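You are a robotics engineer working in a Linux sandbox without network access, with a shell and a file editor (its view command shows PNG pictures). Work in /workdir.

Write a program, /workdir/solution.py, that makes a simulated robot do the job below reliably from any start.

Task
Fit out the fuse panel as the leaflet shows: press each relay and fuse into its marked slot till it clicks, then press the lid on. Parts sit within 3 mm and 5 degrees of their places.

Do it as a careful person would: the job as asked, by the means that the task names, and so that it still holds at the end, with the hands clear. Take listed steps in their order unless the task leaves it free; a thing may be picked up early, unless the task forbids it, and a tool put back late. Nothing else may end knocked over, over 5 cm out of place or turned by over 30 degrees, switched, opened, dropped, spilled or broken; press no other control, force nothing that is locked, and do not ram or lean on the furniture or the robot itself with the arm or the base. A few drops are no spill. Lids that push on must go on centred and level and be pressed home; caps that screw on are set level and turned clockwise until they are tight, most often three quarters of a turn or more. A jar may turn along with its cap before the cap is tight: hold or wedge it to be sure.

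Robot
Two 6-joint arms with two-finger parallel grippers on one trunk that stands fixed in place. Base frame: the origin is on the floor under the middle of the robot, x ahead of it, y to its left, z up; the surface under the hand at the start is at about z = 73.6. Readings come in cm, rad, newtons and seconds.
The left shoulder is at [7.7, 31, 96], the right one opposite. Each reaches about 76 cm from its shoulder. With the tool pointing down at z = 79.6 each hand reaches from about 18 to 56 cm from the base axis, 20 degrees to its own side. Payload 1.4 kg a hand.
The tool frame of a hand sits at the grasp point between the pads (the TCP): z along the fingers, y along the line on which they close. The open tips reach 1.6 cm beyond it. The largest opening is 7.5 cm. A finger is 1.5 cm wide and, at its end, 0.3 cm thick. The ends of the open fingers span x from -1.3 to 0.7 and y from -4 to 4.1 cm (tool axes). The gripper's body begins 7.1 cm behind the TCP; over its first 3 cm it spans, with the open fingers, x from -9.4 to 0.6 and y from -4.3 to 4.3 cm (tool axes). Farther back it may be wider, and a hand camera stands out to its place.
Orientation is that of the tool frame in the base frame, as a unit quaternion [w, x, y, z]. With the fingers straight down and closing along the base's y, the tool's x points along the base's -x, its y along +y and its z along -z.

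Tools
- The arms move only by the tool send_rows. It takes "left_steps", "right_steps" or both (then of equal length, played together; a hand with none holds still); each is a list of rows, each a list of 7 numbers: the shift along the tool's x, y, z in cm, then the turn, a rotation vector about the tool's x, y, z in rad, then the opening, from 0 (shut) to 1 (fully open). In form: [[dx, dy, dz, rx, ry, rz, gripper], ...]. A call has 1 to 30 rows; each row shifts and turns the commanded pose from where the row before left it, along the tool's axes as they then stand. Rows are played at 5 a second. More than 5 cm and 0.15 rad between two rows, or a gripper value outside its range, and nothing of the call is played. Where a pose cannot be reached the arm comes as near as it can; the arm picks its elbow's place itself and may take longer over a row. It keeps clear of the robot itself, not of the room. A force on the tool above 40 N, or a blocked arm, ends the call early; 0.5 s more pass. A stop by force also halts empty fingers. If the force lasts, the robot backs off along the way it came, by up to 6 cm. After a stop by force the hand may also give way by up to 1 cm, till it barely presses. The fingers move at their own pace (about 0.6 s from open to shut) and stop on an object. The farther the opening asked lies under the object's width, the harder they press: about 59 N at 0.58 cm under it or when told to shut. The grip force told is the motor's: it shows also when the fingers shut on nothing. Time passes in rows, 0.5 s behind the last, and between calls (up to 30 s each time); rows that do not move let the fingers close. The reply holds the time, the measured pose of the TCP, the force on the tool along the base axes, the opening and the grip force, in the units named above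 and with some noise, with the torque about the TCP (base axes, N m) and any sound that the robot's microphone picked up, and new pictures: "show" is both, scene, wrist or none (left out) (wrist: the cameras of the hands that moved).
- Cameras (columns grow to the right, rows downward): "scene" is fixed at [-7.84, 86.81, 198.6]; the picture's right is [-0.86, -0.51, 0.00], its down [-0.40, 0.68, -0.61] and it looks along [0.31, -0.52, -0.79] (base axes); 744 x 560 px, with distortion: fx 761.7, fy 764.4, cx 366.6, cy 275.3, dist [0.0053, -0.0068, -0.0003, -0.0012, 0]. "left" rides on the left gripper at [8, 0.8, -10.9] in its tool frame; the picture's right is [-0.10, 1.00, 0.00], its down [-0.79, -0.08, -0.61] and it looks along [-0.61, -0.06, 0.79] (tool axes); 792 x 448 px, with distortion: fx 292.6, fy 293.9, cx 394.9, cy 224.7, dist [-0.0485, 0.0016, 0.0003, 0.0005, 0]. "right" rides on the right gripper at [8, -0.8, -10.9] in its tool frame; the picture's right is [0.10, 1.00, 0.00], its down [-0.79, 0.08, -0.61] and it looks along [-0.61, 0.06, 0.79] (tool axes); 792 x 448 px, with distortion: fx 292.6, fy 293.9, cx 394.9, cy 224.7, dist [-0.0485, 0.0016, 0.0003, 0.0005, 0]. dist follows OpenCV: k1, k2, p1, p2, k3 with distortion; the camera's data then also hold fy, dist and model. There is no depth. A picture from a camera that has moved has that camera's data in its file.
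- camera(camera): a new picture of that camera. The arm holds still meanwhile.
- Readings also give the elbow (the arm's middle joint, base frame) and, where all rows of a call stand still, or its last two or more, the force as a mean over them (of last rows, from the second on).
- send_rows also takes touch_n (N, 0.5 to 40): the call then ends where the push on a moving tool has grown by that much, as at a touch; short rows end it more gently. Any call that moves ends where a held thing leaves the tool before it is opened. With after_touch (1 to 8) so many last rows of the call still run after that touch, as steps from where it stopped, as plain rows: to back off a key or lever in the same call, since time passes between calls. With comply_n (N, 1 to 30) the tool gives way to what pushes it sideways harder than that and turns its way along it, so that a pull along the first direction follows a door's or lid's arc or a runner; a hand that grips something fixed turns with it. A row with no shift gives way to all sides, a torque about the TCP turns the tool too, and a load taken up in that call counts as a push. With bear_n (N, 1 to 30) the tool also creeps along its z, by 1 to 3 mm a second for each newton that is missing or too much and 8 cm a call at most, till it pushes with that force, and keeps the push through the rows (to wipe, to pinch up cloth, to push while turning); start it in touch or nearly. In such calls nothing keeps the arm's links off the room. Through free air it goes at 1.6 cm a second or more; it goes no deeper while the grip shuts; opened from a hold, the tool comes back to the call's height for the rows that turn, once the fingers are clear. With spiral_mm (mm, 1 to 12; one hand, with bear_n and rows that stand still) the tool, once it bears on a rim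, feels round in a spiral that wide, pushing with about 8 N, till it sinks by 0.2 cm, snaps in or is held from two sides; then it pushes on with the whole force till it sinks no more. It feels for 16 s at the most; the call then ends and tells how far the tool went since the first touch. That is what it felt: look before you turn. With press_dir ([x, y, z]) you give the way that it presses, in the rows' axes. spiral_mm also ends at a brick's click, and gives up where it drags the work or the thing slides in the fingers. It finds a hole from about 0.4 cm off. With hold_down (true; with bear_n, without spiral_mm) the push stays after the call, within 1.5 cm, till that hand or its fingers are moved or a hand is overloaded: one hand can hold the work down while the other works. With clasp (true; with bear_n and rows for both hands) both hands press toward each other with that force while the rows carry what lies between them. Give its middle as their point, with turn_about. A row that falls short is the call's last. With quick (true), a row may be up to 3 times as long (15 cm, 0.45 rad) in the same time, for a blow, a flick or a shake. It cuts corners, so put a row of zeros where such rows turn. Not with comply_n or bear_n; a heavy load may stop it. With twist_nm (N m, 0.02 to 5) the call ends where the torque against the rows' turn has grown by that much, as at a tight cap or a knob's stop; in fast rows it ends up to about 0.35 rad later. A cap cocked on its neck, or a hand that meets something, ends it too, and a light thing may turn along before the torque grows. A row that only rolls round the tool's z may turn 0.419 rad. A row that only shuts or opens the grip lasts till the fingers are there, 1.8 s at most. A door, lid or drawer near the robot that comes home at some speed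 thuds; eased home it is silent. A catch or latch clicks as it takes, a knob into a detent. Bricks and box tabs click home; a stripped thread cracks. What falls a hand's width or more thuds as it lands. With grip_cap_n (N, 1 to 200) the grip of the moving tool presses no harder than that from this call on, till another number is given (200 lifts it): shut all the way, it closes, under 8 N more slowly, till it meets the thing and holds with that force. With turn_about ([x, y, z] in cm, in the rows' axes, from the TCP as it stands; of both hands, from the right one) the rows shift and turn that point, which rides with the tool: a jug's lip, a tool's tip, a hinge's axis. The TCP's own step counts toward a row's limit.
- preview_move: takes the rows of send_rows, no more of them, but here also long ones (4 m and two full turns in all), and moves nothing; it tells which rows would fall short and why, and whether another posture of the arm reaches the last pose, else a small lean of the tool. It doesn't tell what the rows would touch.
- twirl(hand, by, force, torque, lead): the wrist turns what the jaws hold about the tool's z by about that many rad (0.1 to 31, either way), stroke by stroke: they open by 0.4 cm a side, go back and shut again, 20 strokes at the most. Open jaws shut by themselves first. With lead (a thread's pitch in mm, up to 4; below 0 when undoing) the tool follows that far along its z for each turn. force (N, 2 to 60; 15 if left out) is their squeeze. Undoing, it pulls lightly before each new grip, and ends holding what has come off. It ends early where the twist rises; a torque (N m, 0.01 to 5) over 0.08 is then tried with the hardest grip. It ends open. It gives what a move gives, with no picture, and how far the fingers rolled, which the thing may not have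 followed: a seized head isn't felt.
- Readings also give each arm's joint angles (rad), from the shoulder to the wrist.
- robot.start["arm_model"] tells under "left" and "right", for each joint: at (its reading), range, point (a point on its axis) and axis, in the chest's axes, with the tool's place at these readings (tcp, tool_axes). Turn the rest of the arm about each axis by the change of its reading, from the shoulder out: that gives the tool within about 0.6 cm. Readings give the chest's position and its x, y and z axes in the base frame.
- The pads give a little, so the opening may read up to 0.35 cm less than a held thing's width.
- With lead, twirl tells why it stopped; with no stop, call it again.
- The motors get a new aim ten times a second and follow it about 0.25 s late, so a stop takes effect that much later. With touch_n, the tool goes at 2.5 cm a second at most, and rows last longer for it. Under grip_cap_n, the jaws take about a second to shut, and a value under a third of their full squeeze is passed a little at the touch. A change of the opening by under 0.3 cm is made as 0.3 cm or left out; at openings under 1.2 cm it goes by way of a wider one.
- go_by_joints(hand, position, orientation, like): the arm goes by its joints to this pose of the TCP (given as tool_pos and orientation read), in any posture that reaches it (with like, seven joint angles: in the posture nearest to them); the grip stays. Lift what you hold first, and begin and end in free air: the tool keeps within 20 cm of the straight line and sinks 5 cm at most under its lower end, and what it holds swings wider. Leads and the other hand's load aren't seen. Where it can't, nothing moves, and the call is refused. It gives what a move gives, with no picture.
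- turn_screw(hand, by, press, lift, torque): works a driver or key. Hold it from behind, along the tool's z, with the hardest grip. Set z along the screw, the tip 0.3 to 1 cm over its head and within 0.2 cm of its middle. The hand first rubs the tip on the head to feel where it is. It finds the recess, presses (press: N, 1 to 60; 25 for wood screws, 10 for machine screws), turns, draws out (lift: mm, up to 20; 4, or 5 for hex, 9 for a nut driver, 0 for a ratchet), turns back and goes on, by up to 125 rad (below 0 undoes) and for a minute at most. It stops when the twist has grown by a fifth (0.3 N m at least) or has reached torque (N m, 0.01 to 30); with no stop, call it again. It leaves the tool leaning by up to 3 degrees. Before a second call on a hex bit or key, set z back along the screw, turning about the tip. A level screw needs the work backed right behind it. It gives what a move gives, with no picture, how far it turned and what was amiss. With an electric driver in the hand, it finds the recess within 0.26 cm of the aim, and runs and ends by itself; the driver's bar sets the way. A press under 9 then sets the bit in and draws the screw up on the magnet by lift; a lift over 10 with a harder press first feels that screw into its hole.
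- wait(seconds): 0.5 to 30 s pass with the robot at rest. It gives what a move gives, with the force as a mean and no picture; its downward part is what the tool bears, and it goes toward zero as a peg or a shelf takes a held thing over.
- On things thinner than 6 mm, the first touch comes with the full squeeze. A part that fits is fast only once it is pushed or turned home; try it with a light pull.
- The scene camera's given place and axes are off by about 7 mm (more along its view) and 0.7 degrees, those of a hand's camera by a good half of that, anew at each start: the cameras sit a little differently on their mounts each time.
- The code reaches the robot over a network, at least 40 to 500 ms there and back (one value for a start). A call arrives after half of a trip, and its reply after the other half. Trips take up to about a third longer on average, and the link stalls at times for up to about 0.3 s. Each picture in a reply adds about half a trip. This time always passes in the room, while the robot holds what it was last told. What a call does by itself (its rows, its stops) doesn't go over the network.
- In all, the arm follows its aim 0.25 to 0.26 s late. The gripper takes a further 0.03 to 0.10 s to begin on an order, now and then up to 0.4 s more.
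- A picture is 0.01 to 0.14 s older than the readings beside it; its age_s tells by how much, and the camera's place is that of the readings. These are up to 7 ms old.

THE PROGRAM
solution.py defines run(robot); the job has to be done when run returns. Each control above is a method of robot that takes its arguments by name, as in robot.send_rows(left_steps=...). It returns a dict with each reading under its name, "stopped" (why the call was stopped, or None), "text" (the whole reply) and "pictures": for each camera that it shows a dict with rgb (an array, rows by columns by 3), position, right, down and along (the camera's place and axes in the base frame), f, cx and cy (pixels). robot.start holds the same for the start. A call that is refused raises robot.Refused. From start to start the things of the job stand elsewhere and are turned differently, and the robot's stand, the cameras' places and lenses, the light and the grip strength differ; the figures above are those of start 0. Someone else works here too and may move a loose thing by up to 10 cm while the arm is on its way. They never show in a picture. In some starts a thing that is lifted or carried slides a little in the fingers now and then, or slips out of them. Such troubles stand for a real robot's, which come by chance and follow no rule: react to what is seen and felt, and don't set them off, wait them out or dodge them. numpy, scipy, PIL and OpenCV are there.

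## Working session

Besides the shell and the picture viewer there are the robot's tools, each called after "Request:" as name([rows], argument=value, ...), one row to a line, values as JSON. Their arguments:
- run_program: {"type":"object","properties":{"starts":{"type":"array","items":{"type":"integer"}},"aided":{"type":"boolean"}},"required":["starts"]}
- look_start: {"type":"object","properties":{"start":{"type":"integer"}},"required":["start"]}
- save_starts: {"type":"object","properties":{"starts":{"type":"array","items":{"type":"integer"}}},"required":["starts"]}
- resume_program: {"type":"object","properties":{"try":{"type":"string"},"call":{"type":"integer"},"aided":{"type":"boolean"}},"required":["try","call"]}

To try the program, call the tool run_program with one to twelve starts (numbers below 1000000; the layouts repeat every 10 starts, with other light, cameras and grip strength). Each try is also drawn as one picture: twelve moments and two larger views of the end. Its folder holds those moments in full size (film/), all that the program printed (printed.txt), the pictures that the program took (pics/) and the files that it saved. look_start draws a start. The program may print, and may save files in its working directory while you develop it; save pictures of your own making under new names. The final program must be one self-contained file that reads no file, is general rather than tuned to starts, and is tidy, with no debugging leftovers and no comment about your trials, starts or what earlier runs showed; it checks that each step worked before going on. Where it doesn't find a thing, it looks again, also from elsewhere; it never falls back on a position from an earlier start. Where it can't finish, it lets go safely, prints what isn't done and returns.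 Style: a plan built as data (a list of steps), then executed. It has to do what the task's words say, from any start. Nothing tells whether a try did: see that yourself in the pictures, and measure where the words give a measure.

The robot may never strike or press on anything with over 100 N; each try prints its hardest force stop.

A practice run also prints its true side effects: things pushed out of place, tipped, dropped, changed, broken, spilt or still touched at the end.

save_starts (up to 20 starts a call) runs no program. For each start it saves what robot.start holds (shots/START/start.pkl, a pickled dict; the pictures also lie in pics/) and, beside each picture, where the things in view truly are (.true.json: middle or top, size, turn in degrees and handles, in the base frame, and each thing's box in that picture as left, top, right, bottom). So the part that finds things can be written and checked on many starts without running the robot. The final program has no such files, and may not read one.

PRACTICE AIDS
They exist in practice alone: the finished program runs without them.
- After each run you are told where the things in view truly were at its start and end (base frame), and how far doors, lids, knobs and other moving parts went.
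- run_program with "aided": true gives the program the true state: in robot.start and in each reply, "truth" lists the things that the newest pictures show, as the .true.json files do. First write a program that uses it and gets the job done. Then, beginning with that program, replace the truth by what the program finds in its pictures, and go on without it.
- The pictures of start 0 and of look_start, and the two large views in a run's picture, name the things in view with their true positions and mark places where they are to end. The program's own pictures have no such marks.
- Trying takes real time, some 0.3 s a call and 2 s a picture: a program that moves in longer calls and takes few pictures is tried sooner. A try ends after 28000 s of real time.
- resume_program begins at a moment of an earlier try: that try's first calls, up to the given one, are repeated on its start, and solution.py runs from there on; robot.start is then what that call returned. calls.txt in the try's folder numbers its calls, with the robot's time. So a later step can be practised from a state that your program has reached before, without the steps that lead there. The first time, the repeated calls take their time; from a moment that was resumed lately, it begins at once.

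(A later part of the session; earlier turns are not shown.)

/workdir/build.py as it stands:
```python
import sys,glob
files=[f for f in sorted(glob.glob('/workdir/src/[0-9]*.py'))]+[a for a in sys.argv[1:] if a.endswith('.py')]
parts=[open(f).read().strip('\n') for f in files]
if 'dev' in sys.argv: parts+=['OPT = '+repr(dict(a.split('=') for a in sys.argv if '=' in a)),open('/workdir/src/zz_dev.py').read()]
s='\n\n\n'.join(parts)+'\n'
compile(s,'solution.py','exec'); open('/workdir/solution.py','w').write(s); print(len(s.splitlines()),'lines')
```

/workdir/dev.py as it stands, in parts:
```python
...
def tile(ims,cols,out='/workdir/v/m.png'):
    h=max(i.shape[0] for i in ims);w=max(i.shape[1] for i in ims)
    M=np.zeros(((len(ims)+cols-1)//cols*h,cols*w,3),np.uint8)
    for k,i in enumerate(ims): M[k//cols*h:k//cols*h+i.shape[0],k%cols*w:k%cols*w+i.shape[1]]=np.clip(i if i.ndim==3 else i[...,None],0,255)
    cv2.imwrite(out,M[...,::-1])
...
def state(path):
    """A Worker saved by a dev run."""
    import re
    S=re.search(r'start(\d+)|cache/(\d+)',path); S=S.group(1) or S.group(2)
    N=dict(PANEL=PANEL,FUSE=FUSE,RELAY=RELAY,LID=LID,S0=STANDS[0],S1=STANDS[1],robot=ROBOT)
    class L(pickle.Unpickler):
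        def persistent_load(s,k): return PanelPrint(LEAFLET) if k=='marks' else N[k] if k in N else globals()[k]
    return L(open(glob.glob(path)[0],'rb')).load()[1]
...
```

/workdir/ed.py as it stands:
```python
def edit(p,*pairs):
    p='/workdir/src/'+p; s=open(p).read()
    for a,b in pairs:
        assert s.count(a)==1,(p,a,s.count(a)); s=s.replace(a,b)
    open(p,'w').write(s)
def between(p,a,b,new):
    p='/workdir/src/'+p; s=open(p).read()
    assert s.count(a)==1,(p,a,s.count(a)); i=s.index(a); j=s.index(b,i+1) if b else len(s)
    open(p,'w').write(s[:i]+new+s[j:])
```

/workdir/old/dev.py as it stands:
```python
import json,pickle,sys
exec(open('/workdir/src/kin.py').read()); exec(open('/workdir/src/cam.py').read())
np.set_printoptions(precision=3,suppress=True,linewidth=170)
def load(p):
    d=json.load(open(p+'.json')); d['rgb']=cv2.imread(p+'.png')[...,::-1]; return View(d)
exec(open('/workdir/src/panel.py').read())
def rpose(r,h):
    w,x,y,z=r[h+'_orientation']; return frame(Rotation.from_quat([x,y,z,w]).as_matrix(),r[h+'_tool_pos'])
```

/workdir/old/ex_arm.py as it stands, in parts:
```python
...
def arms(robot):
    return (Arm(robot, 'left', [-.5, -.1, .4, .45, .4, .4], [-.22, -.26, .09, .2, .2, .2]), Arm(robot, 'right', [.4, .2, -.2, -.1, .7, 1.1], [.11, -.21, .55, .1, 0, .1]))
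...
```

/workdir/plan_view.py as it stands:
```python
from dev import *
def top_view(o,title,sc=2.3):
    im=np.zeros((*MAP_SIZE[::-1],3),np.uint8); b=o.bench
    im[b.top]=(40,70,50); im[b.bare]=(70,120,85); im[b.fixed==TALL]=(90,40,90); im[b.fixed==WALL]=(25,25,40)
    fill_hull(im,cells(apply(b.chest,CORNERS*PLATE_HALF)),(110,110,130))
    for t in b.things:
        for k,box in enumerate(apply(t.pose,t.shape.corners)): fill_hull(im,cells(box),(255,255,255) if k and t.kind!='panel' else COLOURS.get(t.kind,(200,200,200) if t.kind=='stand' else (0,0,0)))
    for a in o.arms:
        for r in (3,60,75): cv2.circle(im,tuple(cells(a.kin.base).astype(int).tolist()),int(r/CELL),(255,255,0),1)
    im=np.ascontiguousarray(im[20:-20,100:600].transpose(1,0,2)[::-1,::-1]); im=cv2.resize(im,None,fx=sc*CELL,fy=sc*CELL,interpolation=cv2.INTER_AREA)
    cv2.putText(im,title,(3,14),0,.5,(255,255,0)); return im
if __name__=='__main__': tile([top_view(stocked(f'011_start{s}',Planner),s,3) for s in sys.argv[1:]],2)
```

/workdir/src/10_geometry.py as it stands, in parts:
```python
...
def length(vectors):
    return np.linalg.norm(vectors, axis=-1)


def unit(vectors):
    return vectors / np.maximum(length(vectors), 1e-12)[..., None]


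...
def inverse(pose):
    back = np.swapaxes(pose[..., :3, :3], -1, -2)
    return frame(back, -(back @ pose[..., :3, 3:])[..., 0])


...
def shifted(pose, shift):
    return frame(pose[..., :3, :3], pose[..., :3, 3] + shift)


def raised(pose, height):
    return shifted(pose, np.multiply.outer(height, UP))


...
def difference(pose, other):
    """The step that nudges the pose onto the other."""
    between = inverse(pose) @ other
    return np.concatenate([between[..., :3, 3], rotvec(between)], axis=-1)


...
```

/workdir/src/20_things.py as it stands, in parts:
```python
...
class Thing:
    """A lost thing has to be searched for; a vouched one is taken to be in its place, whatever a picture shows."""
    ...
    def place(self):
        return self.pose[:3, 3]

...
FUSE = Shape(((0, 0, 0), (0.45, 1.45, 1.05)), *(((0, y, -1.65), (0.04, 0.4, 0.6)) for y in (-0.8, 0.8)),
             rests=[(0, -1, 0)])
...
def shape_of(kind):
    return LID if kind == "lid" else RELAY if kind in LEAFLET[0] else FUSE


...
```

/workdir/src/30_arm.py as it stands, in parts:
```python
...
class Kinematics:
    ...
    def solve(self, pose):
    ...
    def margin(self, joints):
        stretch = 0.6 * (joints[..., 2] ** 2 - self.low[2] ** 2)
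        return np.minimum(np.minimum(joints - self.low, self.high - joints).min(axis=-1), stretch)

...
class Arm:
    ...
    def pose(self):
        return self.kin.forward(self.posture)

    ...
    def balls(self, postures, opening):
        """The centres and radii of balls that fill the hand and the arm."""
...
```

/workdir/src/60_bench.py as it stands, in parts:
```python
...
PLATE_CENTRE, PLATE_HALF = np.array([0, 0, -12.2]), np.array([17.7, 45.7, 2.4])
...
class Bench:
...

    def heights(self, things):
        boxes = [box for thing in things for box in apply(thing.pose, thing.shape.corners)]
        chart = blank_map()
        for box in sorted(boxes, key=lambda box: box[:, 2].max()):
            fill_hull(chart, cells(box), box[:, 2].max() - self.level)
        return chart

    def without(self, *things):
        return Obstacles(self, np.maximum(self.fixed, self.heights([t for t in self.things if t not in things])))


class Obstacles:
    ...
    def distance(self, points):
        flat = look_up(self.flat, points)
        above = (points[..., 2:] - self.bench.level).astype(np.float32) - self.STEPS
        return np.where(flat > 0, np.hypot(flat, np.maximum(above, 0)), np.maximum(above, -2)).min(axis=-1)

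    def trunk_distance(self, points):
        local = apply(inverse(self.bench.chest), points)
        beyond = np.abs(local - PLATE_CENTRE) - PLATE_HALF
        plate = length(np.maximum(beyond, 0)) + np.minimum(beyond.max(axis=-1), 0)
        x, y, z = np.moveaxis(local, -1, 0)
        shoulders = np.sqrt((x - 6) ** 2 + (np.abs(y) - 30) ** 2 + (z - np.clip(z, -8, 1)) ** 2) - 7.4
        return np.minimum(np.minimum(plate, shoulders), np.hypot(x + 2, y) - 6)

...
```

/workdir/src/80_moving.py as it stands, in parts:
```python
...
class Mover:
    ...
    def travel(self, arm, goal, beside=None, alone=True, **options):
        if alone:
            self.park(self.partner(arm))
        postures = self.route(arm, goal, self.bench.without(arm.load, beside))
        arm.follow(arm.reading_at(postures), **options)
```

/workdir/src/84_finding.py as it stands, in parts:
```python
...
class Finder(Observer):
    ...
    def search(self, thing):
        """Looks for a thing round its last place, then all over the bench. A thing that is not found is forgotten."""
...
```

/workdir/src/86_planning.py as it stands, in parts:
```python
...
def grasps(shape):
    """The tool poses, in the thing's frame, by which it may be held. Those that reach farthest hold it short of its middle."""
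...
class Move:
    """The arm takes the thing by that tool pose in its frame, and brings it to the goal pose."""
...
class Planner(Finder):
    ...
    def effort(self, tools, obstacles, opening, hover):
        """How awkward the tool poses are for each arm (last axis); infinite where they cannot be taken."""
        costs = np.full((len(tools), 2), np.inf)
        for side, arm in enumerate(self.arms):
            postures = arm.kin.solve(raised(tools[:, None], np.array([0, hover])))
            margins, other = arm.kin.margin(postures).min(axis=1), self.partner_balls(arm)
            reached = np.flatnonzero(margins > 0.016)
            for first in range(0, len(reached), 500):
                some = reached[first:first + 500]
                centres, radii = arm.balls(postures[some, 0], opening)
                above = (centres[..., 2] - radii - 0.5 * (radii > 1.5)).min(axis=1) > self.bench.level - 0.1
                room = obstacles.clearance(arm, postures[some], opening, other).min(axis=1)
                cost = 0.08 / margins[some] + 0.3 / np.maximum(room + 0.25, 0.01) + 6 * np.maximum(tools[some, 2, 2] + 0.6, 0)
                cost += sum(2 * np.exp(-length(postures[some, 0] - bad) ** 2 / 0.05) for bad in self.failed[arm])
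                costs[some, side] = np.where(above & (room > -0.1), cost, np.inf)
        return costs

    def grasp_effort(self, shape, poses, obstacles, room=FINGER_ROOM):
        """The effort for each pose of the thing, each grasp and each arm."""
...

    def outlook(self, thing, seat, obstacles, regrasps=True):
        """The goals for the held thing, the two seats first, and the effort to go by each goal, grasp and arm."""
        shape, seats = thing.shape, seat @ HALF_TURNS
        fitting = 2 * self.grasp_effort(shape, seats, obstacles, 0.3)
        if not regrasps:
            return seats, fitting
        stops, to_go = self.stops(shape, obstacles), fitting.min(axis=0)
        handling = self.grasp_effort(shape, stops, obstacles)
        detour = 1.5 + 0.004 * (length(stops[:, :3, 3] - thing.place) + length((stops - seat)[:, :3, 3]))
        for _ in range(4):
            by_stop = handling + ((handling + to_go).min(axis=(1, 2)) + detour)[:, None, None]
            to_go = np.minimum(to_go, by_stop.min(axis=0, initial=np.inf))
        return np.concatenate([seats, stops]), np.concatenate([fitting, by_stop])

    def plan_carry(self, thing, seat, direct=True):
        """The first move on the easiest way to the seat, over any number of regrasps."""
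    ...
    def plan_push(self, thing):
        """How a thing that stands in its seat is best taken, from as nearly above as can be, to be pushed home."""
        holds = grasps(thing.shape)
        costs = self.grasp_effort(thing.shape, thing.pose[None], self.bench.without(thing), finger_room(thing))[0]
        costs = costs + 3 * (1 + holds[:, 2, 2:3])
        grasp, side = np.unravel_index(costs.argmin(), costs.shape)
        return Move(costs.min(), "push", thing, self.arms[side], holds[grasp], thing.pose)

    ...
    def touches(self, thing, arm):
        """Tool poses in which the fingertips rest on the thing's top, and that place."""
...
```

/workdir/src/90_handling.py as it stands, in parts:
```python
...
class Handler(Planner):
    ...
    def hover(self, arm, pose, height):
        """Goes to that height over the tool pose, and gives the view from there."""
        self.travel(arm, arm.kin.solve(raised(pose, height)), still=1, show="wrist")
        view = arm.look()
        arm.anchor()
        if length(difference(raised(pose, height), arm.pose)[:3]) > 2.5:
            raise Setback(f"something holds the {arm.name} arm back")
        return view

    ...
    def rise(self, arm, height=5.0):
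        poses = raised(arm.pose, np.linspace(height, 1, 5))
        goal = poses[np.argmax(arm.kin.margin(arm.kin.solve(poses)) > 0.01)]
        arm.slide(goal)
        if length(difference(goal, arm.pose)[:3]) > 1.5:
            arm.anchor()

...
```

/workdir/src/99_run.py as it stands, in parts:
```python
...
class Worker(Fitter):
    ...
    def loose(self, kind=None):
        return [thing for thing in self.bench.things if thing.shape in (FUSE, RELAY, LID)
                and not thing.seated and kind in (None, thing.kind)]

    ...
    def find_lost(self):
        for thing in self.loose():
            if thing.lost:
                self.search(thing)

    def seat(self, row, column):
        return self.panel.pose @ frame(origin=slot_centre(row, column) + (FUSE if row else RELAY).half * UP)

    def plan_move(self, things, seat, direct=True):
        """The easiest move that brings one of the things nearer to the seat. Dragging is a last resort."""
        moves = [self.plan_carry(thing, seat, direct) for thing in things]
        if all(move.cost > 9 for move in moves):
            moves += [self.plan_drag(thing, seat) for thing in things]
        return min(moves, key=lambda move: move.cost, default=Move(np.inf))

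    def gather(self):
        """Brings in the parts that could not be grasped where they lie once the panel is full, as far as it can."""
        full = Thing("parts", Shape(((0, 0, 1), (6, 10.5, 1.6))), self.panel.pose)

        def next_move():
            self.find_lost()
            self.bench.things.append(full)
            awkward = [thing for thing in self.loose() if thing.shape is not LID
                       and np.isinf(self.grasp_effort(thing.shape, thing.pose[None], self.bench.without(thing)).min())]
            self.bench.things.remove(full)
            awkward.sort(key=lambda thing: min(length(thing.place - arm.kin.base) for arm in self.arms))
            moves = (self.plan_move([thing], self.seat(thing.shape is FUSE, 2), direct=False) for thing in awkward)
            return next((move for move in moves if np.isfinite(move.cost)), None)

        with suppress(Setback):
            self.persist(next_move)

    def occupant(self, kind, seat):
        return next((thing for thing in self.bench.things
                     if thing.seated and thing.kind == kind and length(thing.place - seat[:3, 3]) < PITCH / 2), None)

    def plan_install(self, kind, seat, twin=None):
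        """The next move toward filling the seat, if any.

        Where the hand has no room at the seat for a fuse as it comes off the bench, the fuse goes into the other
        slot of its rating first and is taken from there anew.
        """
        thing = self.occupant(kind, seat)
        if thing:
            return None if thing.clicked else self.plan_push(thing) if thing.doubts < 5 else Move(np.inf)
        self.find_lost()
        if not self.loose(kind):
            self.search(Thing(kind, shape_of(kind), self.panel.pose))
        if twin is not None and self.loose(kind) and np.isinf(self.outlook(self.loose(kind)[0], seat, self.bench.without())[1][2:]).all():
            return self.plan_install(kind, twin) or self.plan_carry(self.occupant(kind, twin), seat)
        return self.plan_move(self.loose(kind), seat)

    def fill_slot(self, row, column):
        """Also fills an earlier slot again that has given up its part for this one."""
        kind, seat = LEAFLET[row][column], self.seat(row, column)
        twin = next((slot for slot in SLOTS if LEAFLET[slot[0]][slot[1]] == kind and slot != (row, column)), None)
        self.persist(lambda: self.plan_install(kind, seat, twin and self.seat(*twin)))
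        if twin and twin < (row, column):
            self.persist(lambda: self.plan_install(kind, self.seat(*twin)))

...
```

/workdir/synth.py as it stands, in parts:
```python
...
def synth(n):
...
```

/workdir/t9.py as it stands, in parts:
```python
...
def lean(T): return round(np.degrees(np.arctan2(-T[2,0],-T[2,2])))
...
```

View /workdir/v/m.png

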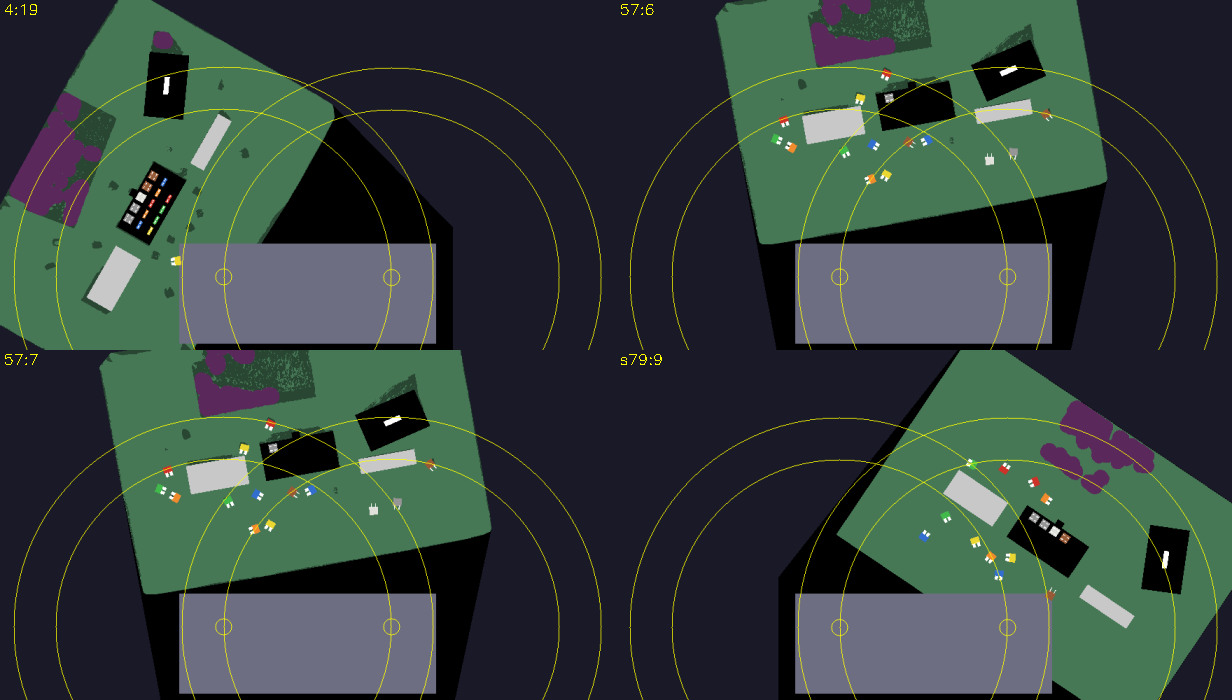

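```bash
cd /workdir && cat > /tmp/a.py <<'E'
from t9 import *
def why(W,Ts,ob,op,hov):
    out=[]
    for T in Ts:
        if T[2,2]>-.3: continue
        for a in W.arms:
            if length((T[:3,3]-a.kin.base)[:2])>50: continue
            q=a.kin.solve(raised(T,np.array([0,hov]))); m=a.kin.margin(q); c,r=a.balls(q,op)
            d=ob.distance(c)-r; tr=ob.trunk_distance(c)-np.clip(r+.4,2,3.9); tr[:,-7:-4]=9
            ab=(c[0,:,2]-r-.5*(r>1.5)).min()-W.bench.level
            out.append((min(m.min()*20,d.min(),tr.min(),ab+1),f"{a.name[0]} lean {lean(T)} q{q[0]} m{m} above {ab:.1f} things {d.min():.1f}#{d.min(0).argmin()} trunk {tr.min(1).round(1)}#{tr.argmin(1)}"))
    for s,l in sorted(out,reverse=True)[:4]: print('  ',l)
for W,p in (state('cache/4.pkl'),[11.7,46.4]),(synth(79),[17.3,-45.2]):
    t=min(W.bench.things,key=lambda t:length(t.place[:2]-p)); ob=W.bench.without(t)
    why(W,[T for T in t.pose@grasps(t.shape) if abs(T[2,1])<.1],ob,4.3,5.); print()
    why(W,W.touches(t,W.arms[p[1]<0])[0],ob,.9,3.); print()
E
python3 - < /tmp/a.py
```

```text
   l lean -25 q[ 1.43  0.61  1.93  1.02 -0.1  -0.26] m[0.78 0.59] above 0.2 things 0.3#19 trunk [ 0.8 -1.5]#[7 0]
   l lean -34 q[ 1.45  0.76  1.78  1.18 -0.13 -0.23] m[0.62 0.46] above 0.2 things -0.4#19 trunk [ 1.5 -1.6]#[4 0]
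   l lean -40 q[ 1.46  0.86  1.68  1.28 -0.14 -0.2 ] m[0.51 0.37] above -0.0 things -1.0#22 trunk [ 1.8 -1.7]#[4 0]
   l lean -12 q[ 1.39  0.4   2.15  0.79 -0.05 -0.32] m[0.66 0.72] above 0.1 things 1.4#19 trunk [-0.4 -1.7]#[7 2]

   l lean 35 q[ 1.68  0.92  1.67  1.5  -0.66  1.51] m[0.3  0.23] above 0.7 things 1.1#40 trunk [ 1.3 -0.3]#[39 13]
   l lean 35 q[ 1.62  0.95  1.61  1.55 -0.6   1.56] m[0.24 0.17] above 0.7 things 0.8#40 trunk [ 1.9 -0.3]#[17 13]
   l lean 35 q[ 1.56  0.97  1.57  1.6  -0.54  1.6 ] m[0.19 0.12] above 0.7 things 0.7#40 trunk [ 2.  -0.3]#[17 14]
   l lean 29 q[ 1.6   0.85  1.7   1.45 -0.58  1.48] m[0.35 0.27] above 0.7 things 2.3#6 trunk [ 1.6 -0.3]#[17 15]

   r lean -12 q[-0.81  0.44  2.08  0.84 -0.07 -0.28] m[0.74 0.72] above 0.7 things 1.2#9 trunk [ 0.2 -1.5]#[7 0]
   r lean 0 q[-0.86  0.25  2.27  0.63 -0.01 -0.34] m[0.54 0.61] above 0.9 things 2.7#9 trunk [-1.6 -1.6]#[33  2]
   r lean -25 q[-0.78  0.65  1.86  1.07 -0.12 -0.23] m[0.71 0.53] above 0.7 things -0.9#12 trunk [ 1.1 -1.7]#[4 0]
   r lean -34 q[-0.76  0.8   1.71  1.23 -0.15 -0.2 ] m[0.55 0.4 ] above 0.6 things -2.6#12 trunk [ 1.4 -1.7]#[4 0]

   r lean 9 q[-0.91  0.05  2.36  0.59  0.02 -0.21] m[0.46 0.51] above 2.9 things 4.7#6 trunk [-1.6 -1.9]#[4 2]
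   r lean 9 q[-0.92  0.05  2.36  0.59  0.   -0.1 ] m[0.46 0.51] above 2.9 things 4.8#6 trunk [-1.6 -1.9]#[17 15]
   r lean 14 q[-0.93 -0.04  2.45  0.49  0.01 -0.11] m[0.36 0.43] above 2.9 things 5.2#6 trunk [-1.8 -2. ]#[20 17]
   r lean 14 q[-0.93 -0.04  2.45  0.5   0.04 -0.23] m[0.36 0.43] above 2.9 things 5.2#6 trunk [-1.9 -2. ]#[7 4]
```

```bash
cd /workdir && python3 - <<'E'
from dev import *
tile([cv2.imread(glob.glob(f'shots/{n}/pics/*scene.png')[0])[...,::-1] for n in (4,79)],2)
E
```

```text
(no output)
```

View /workdir/v/m.png

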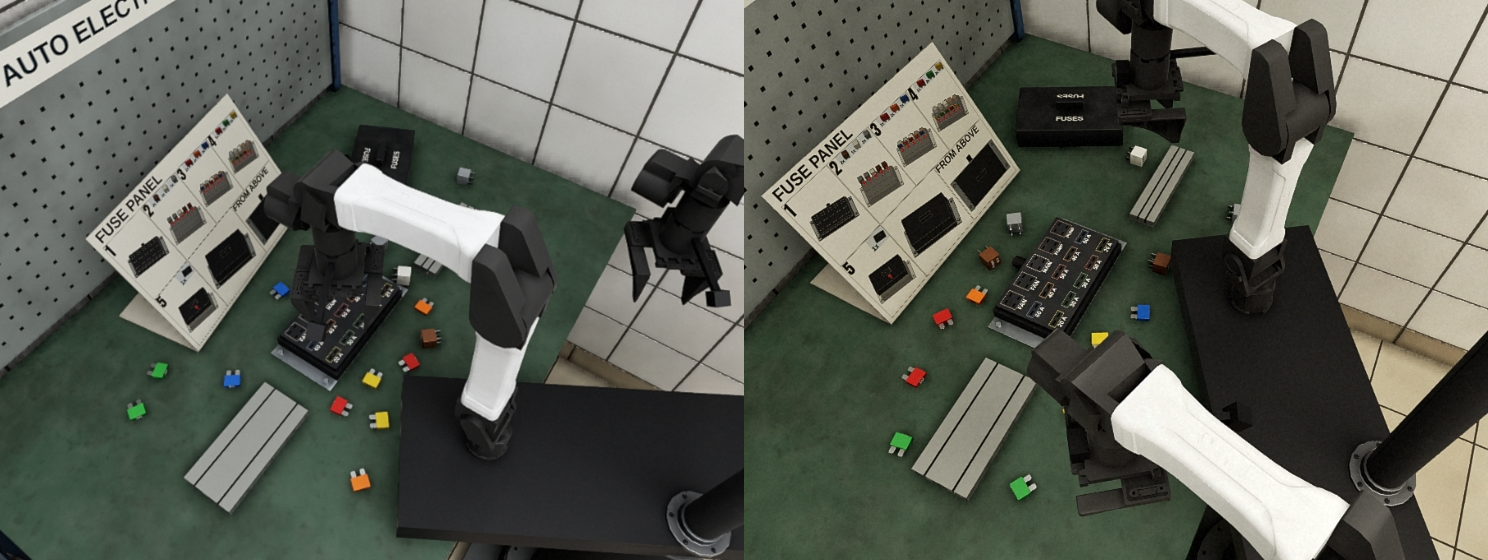

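```bash
cd /workdir && cat > /tmp/a.py <<'E'
from ed import *
edit('60_bench.py',("""    def heights(self, things):
""","""    def over(self, poses, height):
        \"\"\"The poses raised by that height; near the robot's plate, which overhangs the bench, on a slant away from it.\"\"\"
        local, core = (inverse(self.chest) @ poses)[..., :3, 3], PLATE_HALF - 3
        away = (local - np.clip(local, -core, core)) * [1, 1, 0] @ self.chest[:3, :3].T
        return shifted(raised(poses, height), unit(away) * np.clip(7.5 - length(away), 0, height)[..., None])

    def heights(self, things):
"""))
edit('86_planning.py',("arm.kin.solve(raised(tools[:, None], np.array([0, hover])))","arm.kin.solve(self.bench.over(tools[:, None], np.array([0, hover])))"),
("""    def outlook(self, thing""","""    def blocker(self, shape, seat):
        \"\"\"A loose part that has to go, to make room for the hand at the seat.\"\"\"
        parts = [None, *(thing for thing in self.bench.things if thing.small and not thing.seated)]
        for count, part in enumerate(parts, 1):
            if np.isfinite(self.grasp_effort(shape, seat[None], self.bench.without(*parts[:count]), 0.3).min()):
                return part
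        return None

    def outlook(self, thing"""))
edit('90_handling.py',("""        self.travel(arm, arm.kin.solve(raised(pose, height)), still=1, show="wrist")
""","""        goal = self.bench.over(pose, height)
        self.travel(arm, arm.kin.solve(goal), still=1, show="wrist")
"""),("if length(difference(raised(pose, height), arm.pose)[:3]) > 2.5:","if length(difference(goal, arm.pose)[:3]) > 2.5:"),
("poses = raised(arm.pose, np.linspace(height, 1, 5))","poses = self.bench.over(arm.pose, np.linspace(height, 1, 5))"))
between('99_run.py','    def plan_install','    def fill_slot','''    def plan_install(self, kind, seat, twin=None):
        """The next move toward filling the seat, if any.

        Where the hand has no room at the seat for a fuse as it comes off the bench, the fuse goes into the other
        slot of its rating first, and is taken from there anew.
        """
        thing = self.occupant(kind, seat)
        if thing:
            return None if thing.clicked else self.plan_push(thing) if thing.doubts < 5 else Move(np.inf)
        self.find_lost()
        if not self.loose(kind):
            self.search(Thing(kind, shape_of(kind), self.panel.pose))
        things, blocker = self.loose(kind), self.blocker(shape_of(kind), seat)
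        if blocker:
            return self.plan_aside(blocker)
        if things and twin is not None and np.isinf(self.outlook(things[0], seat, self.bench.without())[1][2:]).all():
            return self.plan_install(kind, twin) or self.plan_carry(self.occupant(kind, twin), seat)
        return self.plan_move(things, seat)

''')
edit('99_run.py',("""            moves = (self.plan_move([thing], self.seat(thing.shape is FUSE, 2), direct=False) for thing in awkward)
            return next((move for move in moves if np.isfinite(move.cost)), None)
""","""            return next((move for move in map(self.plan_aside, awkward) if np.isfinite(move.cost)), None)
"""),("""    def gather(self):
""","""    def plan_aside(self, thing):
        \"\"\"A move that takes the thing to a handy place on the bench.\"\"\"
        return self.plan_move([thing], self.seat(1, 2), direct=False)

    def gather(self):
"""))
E
python3 - < /tmp/a.py; timeout 560 python3 t4.py 4 57 12 s79 s8 s28 s44 s54 s67 s22
```

```text
4 40s 19 ['30 A', '30 A'] 37 moves 4:dl(-20,-20|7)[23 d10 r0.0] 4:dl(25,25|9)[67 d14 r0.7] 20:fl(64,64|5)
57 64s 19 ['50 A'] 41 moves 4:dl(20,20|8)[66 d14 r0.7] 4:dl(25,25|9)[69 d14 r0.7] 6:cr(47,47|9) 6:cr(25,25|9) 6:cr(-40,50|7) 7:cr(48,-42|10) 7:cl(-42,48|7) 7:fl(-26,64|5) 8:cr(-40,50|8) 8:fr(-26,64|4) 9:cr(47,47|10) 9:cr(-40,50|7) 18:FAIL 20:dr(25,25|17)[74 d2 r0.7] 20:dr(25,25|11)[73 d3 r0.7] 20:dr(25,25|12)[72 d2 r0.7] 20:fr(61,61|5)
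s79 30s 19 [] 36 moves 20:fr(48,48|1)
12 58s 19 ['30 A', '50 A'] 38 moves 4:dl(20,20|17)[66 d10 r0.7] 4:dl(37,37|11)[57 d1 r0.0] 4:dl(29,29|18)[72 d4 r0.8] 4:dl(20,20|17)[69 d14 r0.7] 4:dl(25,25|17)[68 d14 r0.7] 4:dl(25,25|9)[68 d14 r0.7] 4:dl(29,29|17)[72 d14 r0.8] 4:dl(25,25|17)[69 d10 r0.7] 4:dl(25,25|9)[68 d14 r0.7] 5:fl(53,53|4) 6:cr(42,42|10) 6:cl(48,-42|8) 7:cr(-37,53|8) 7:fr(-26,64|4) 8:cr(-40,50|7) 14:FAIL 17:FAIL 18:FAIL 20:fr(61,61|5)
s8 53s 19 [] 29 moves 4:cr(42,42|8) 4:dl(37,37|8)[62 d14 r0.0] 4:dl(25,25|10)[71 d10 r0.7] 6:cl(48,-42|8) 7:cr(48,-42|9) 7:fr(-26,64|4) 8:cr(48,-42|7) 12:FAIL 14:FAIL 18:FAIL 19:FAIL 20:fr(61,61|4)
s28 52s 19 [] 29 moves 4:dl[60 d14 r0.0] 4:dr(37,37|10)[61 d2 r0.0] 4:dl(25,25|9)[70 d10 r0.7] 7:cr(48,-42|7) 8:cl(48,-42|8) 9:cl(48,-42|10) 9:cr(-42,48|7) 9:fl(-26,64|5) 12:FAIL 14:FAIL 18:FAIL 19:FAIL 20:cr(53,53|4) 20:fl(53,53|1)
s44 38s 19 [] 37 moves 4:dl(-20,-20|7)[23 d10 r0.0] 4:dl(25,25|11)[68 d14 r0.7] 20:fl(64,64|5)
s54 42s 19 [] 35 moves 4:dl(32,32|7)[58 d14 r0.0] 4:dl(37,37|8)[59 d10 r0.0] 20:dr(20,20|6)[73 d2 r0.7] 20:cr(64,64|5) 20:fl(34,34|1)
s22 37s 19 [] 32 moves 4:dl(37,37|8)[55 d3 r0.0] 4:dl(37,37|9)[60 d10 r0.0] 4:dr(17,17|16)[66 d10 r0.6] 4:dr(37,37|8)[59 d7 r0.0] 20:fr(53,53|1)
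s67 63s 19 [] 41 moves 4:dl(20,20|8)[66 d14 r0.7] 4:dl(25,25|8)[70 d14 r0.7] 6:cr(47,47|8) 6:cr(12,12|9) 6:cr(-42,48|7) 7:cr(48,-42|9) 7:fr(-26,64|5) 8:cl(-42,48|8) 9:cr(47,47|9) 9:cr(-40,50|7) 18:FAIL 20:dr(25,25|17)[73 d3 r0.7] 20:dr(20,20|11)[72 d3 r0.7] 20:fr(61,61|6)
```

```bash
cd /workdir && python3 build.py dev setbacks=16 cap=2800 && free -m && df -h . | tail -1
```

```text
2148 lines
               total        used        free      shared  buff/cache   available
Mem:            3984         424        2561          13        1246        3560
Swap:              0           0           0
/dev/vda        252G   11G   71G  13% /
```

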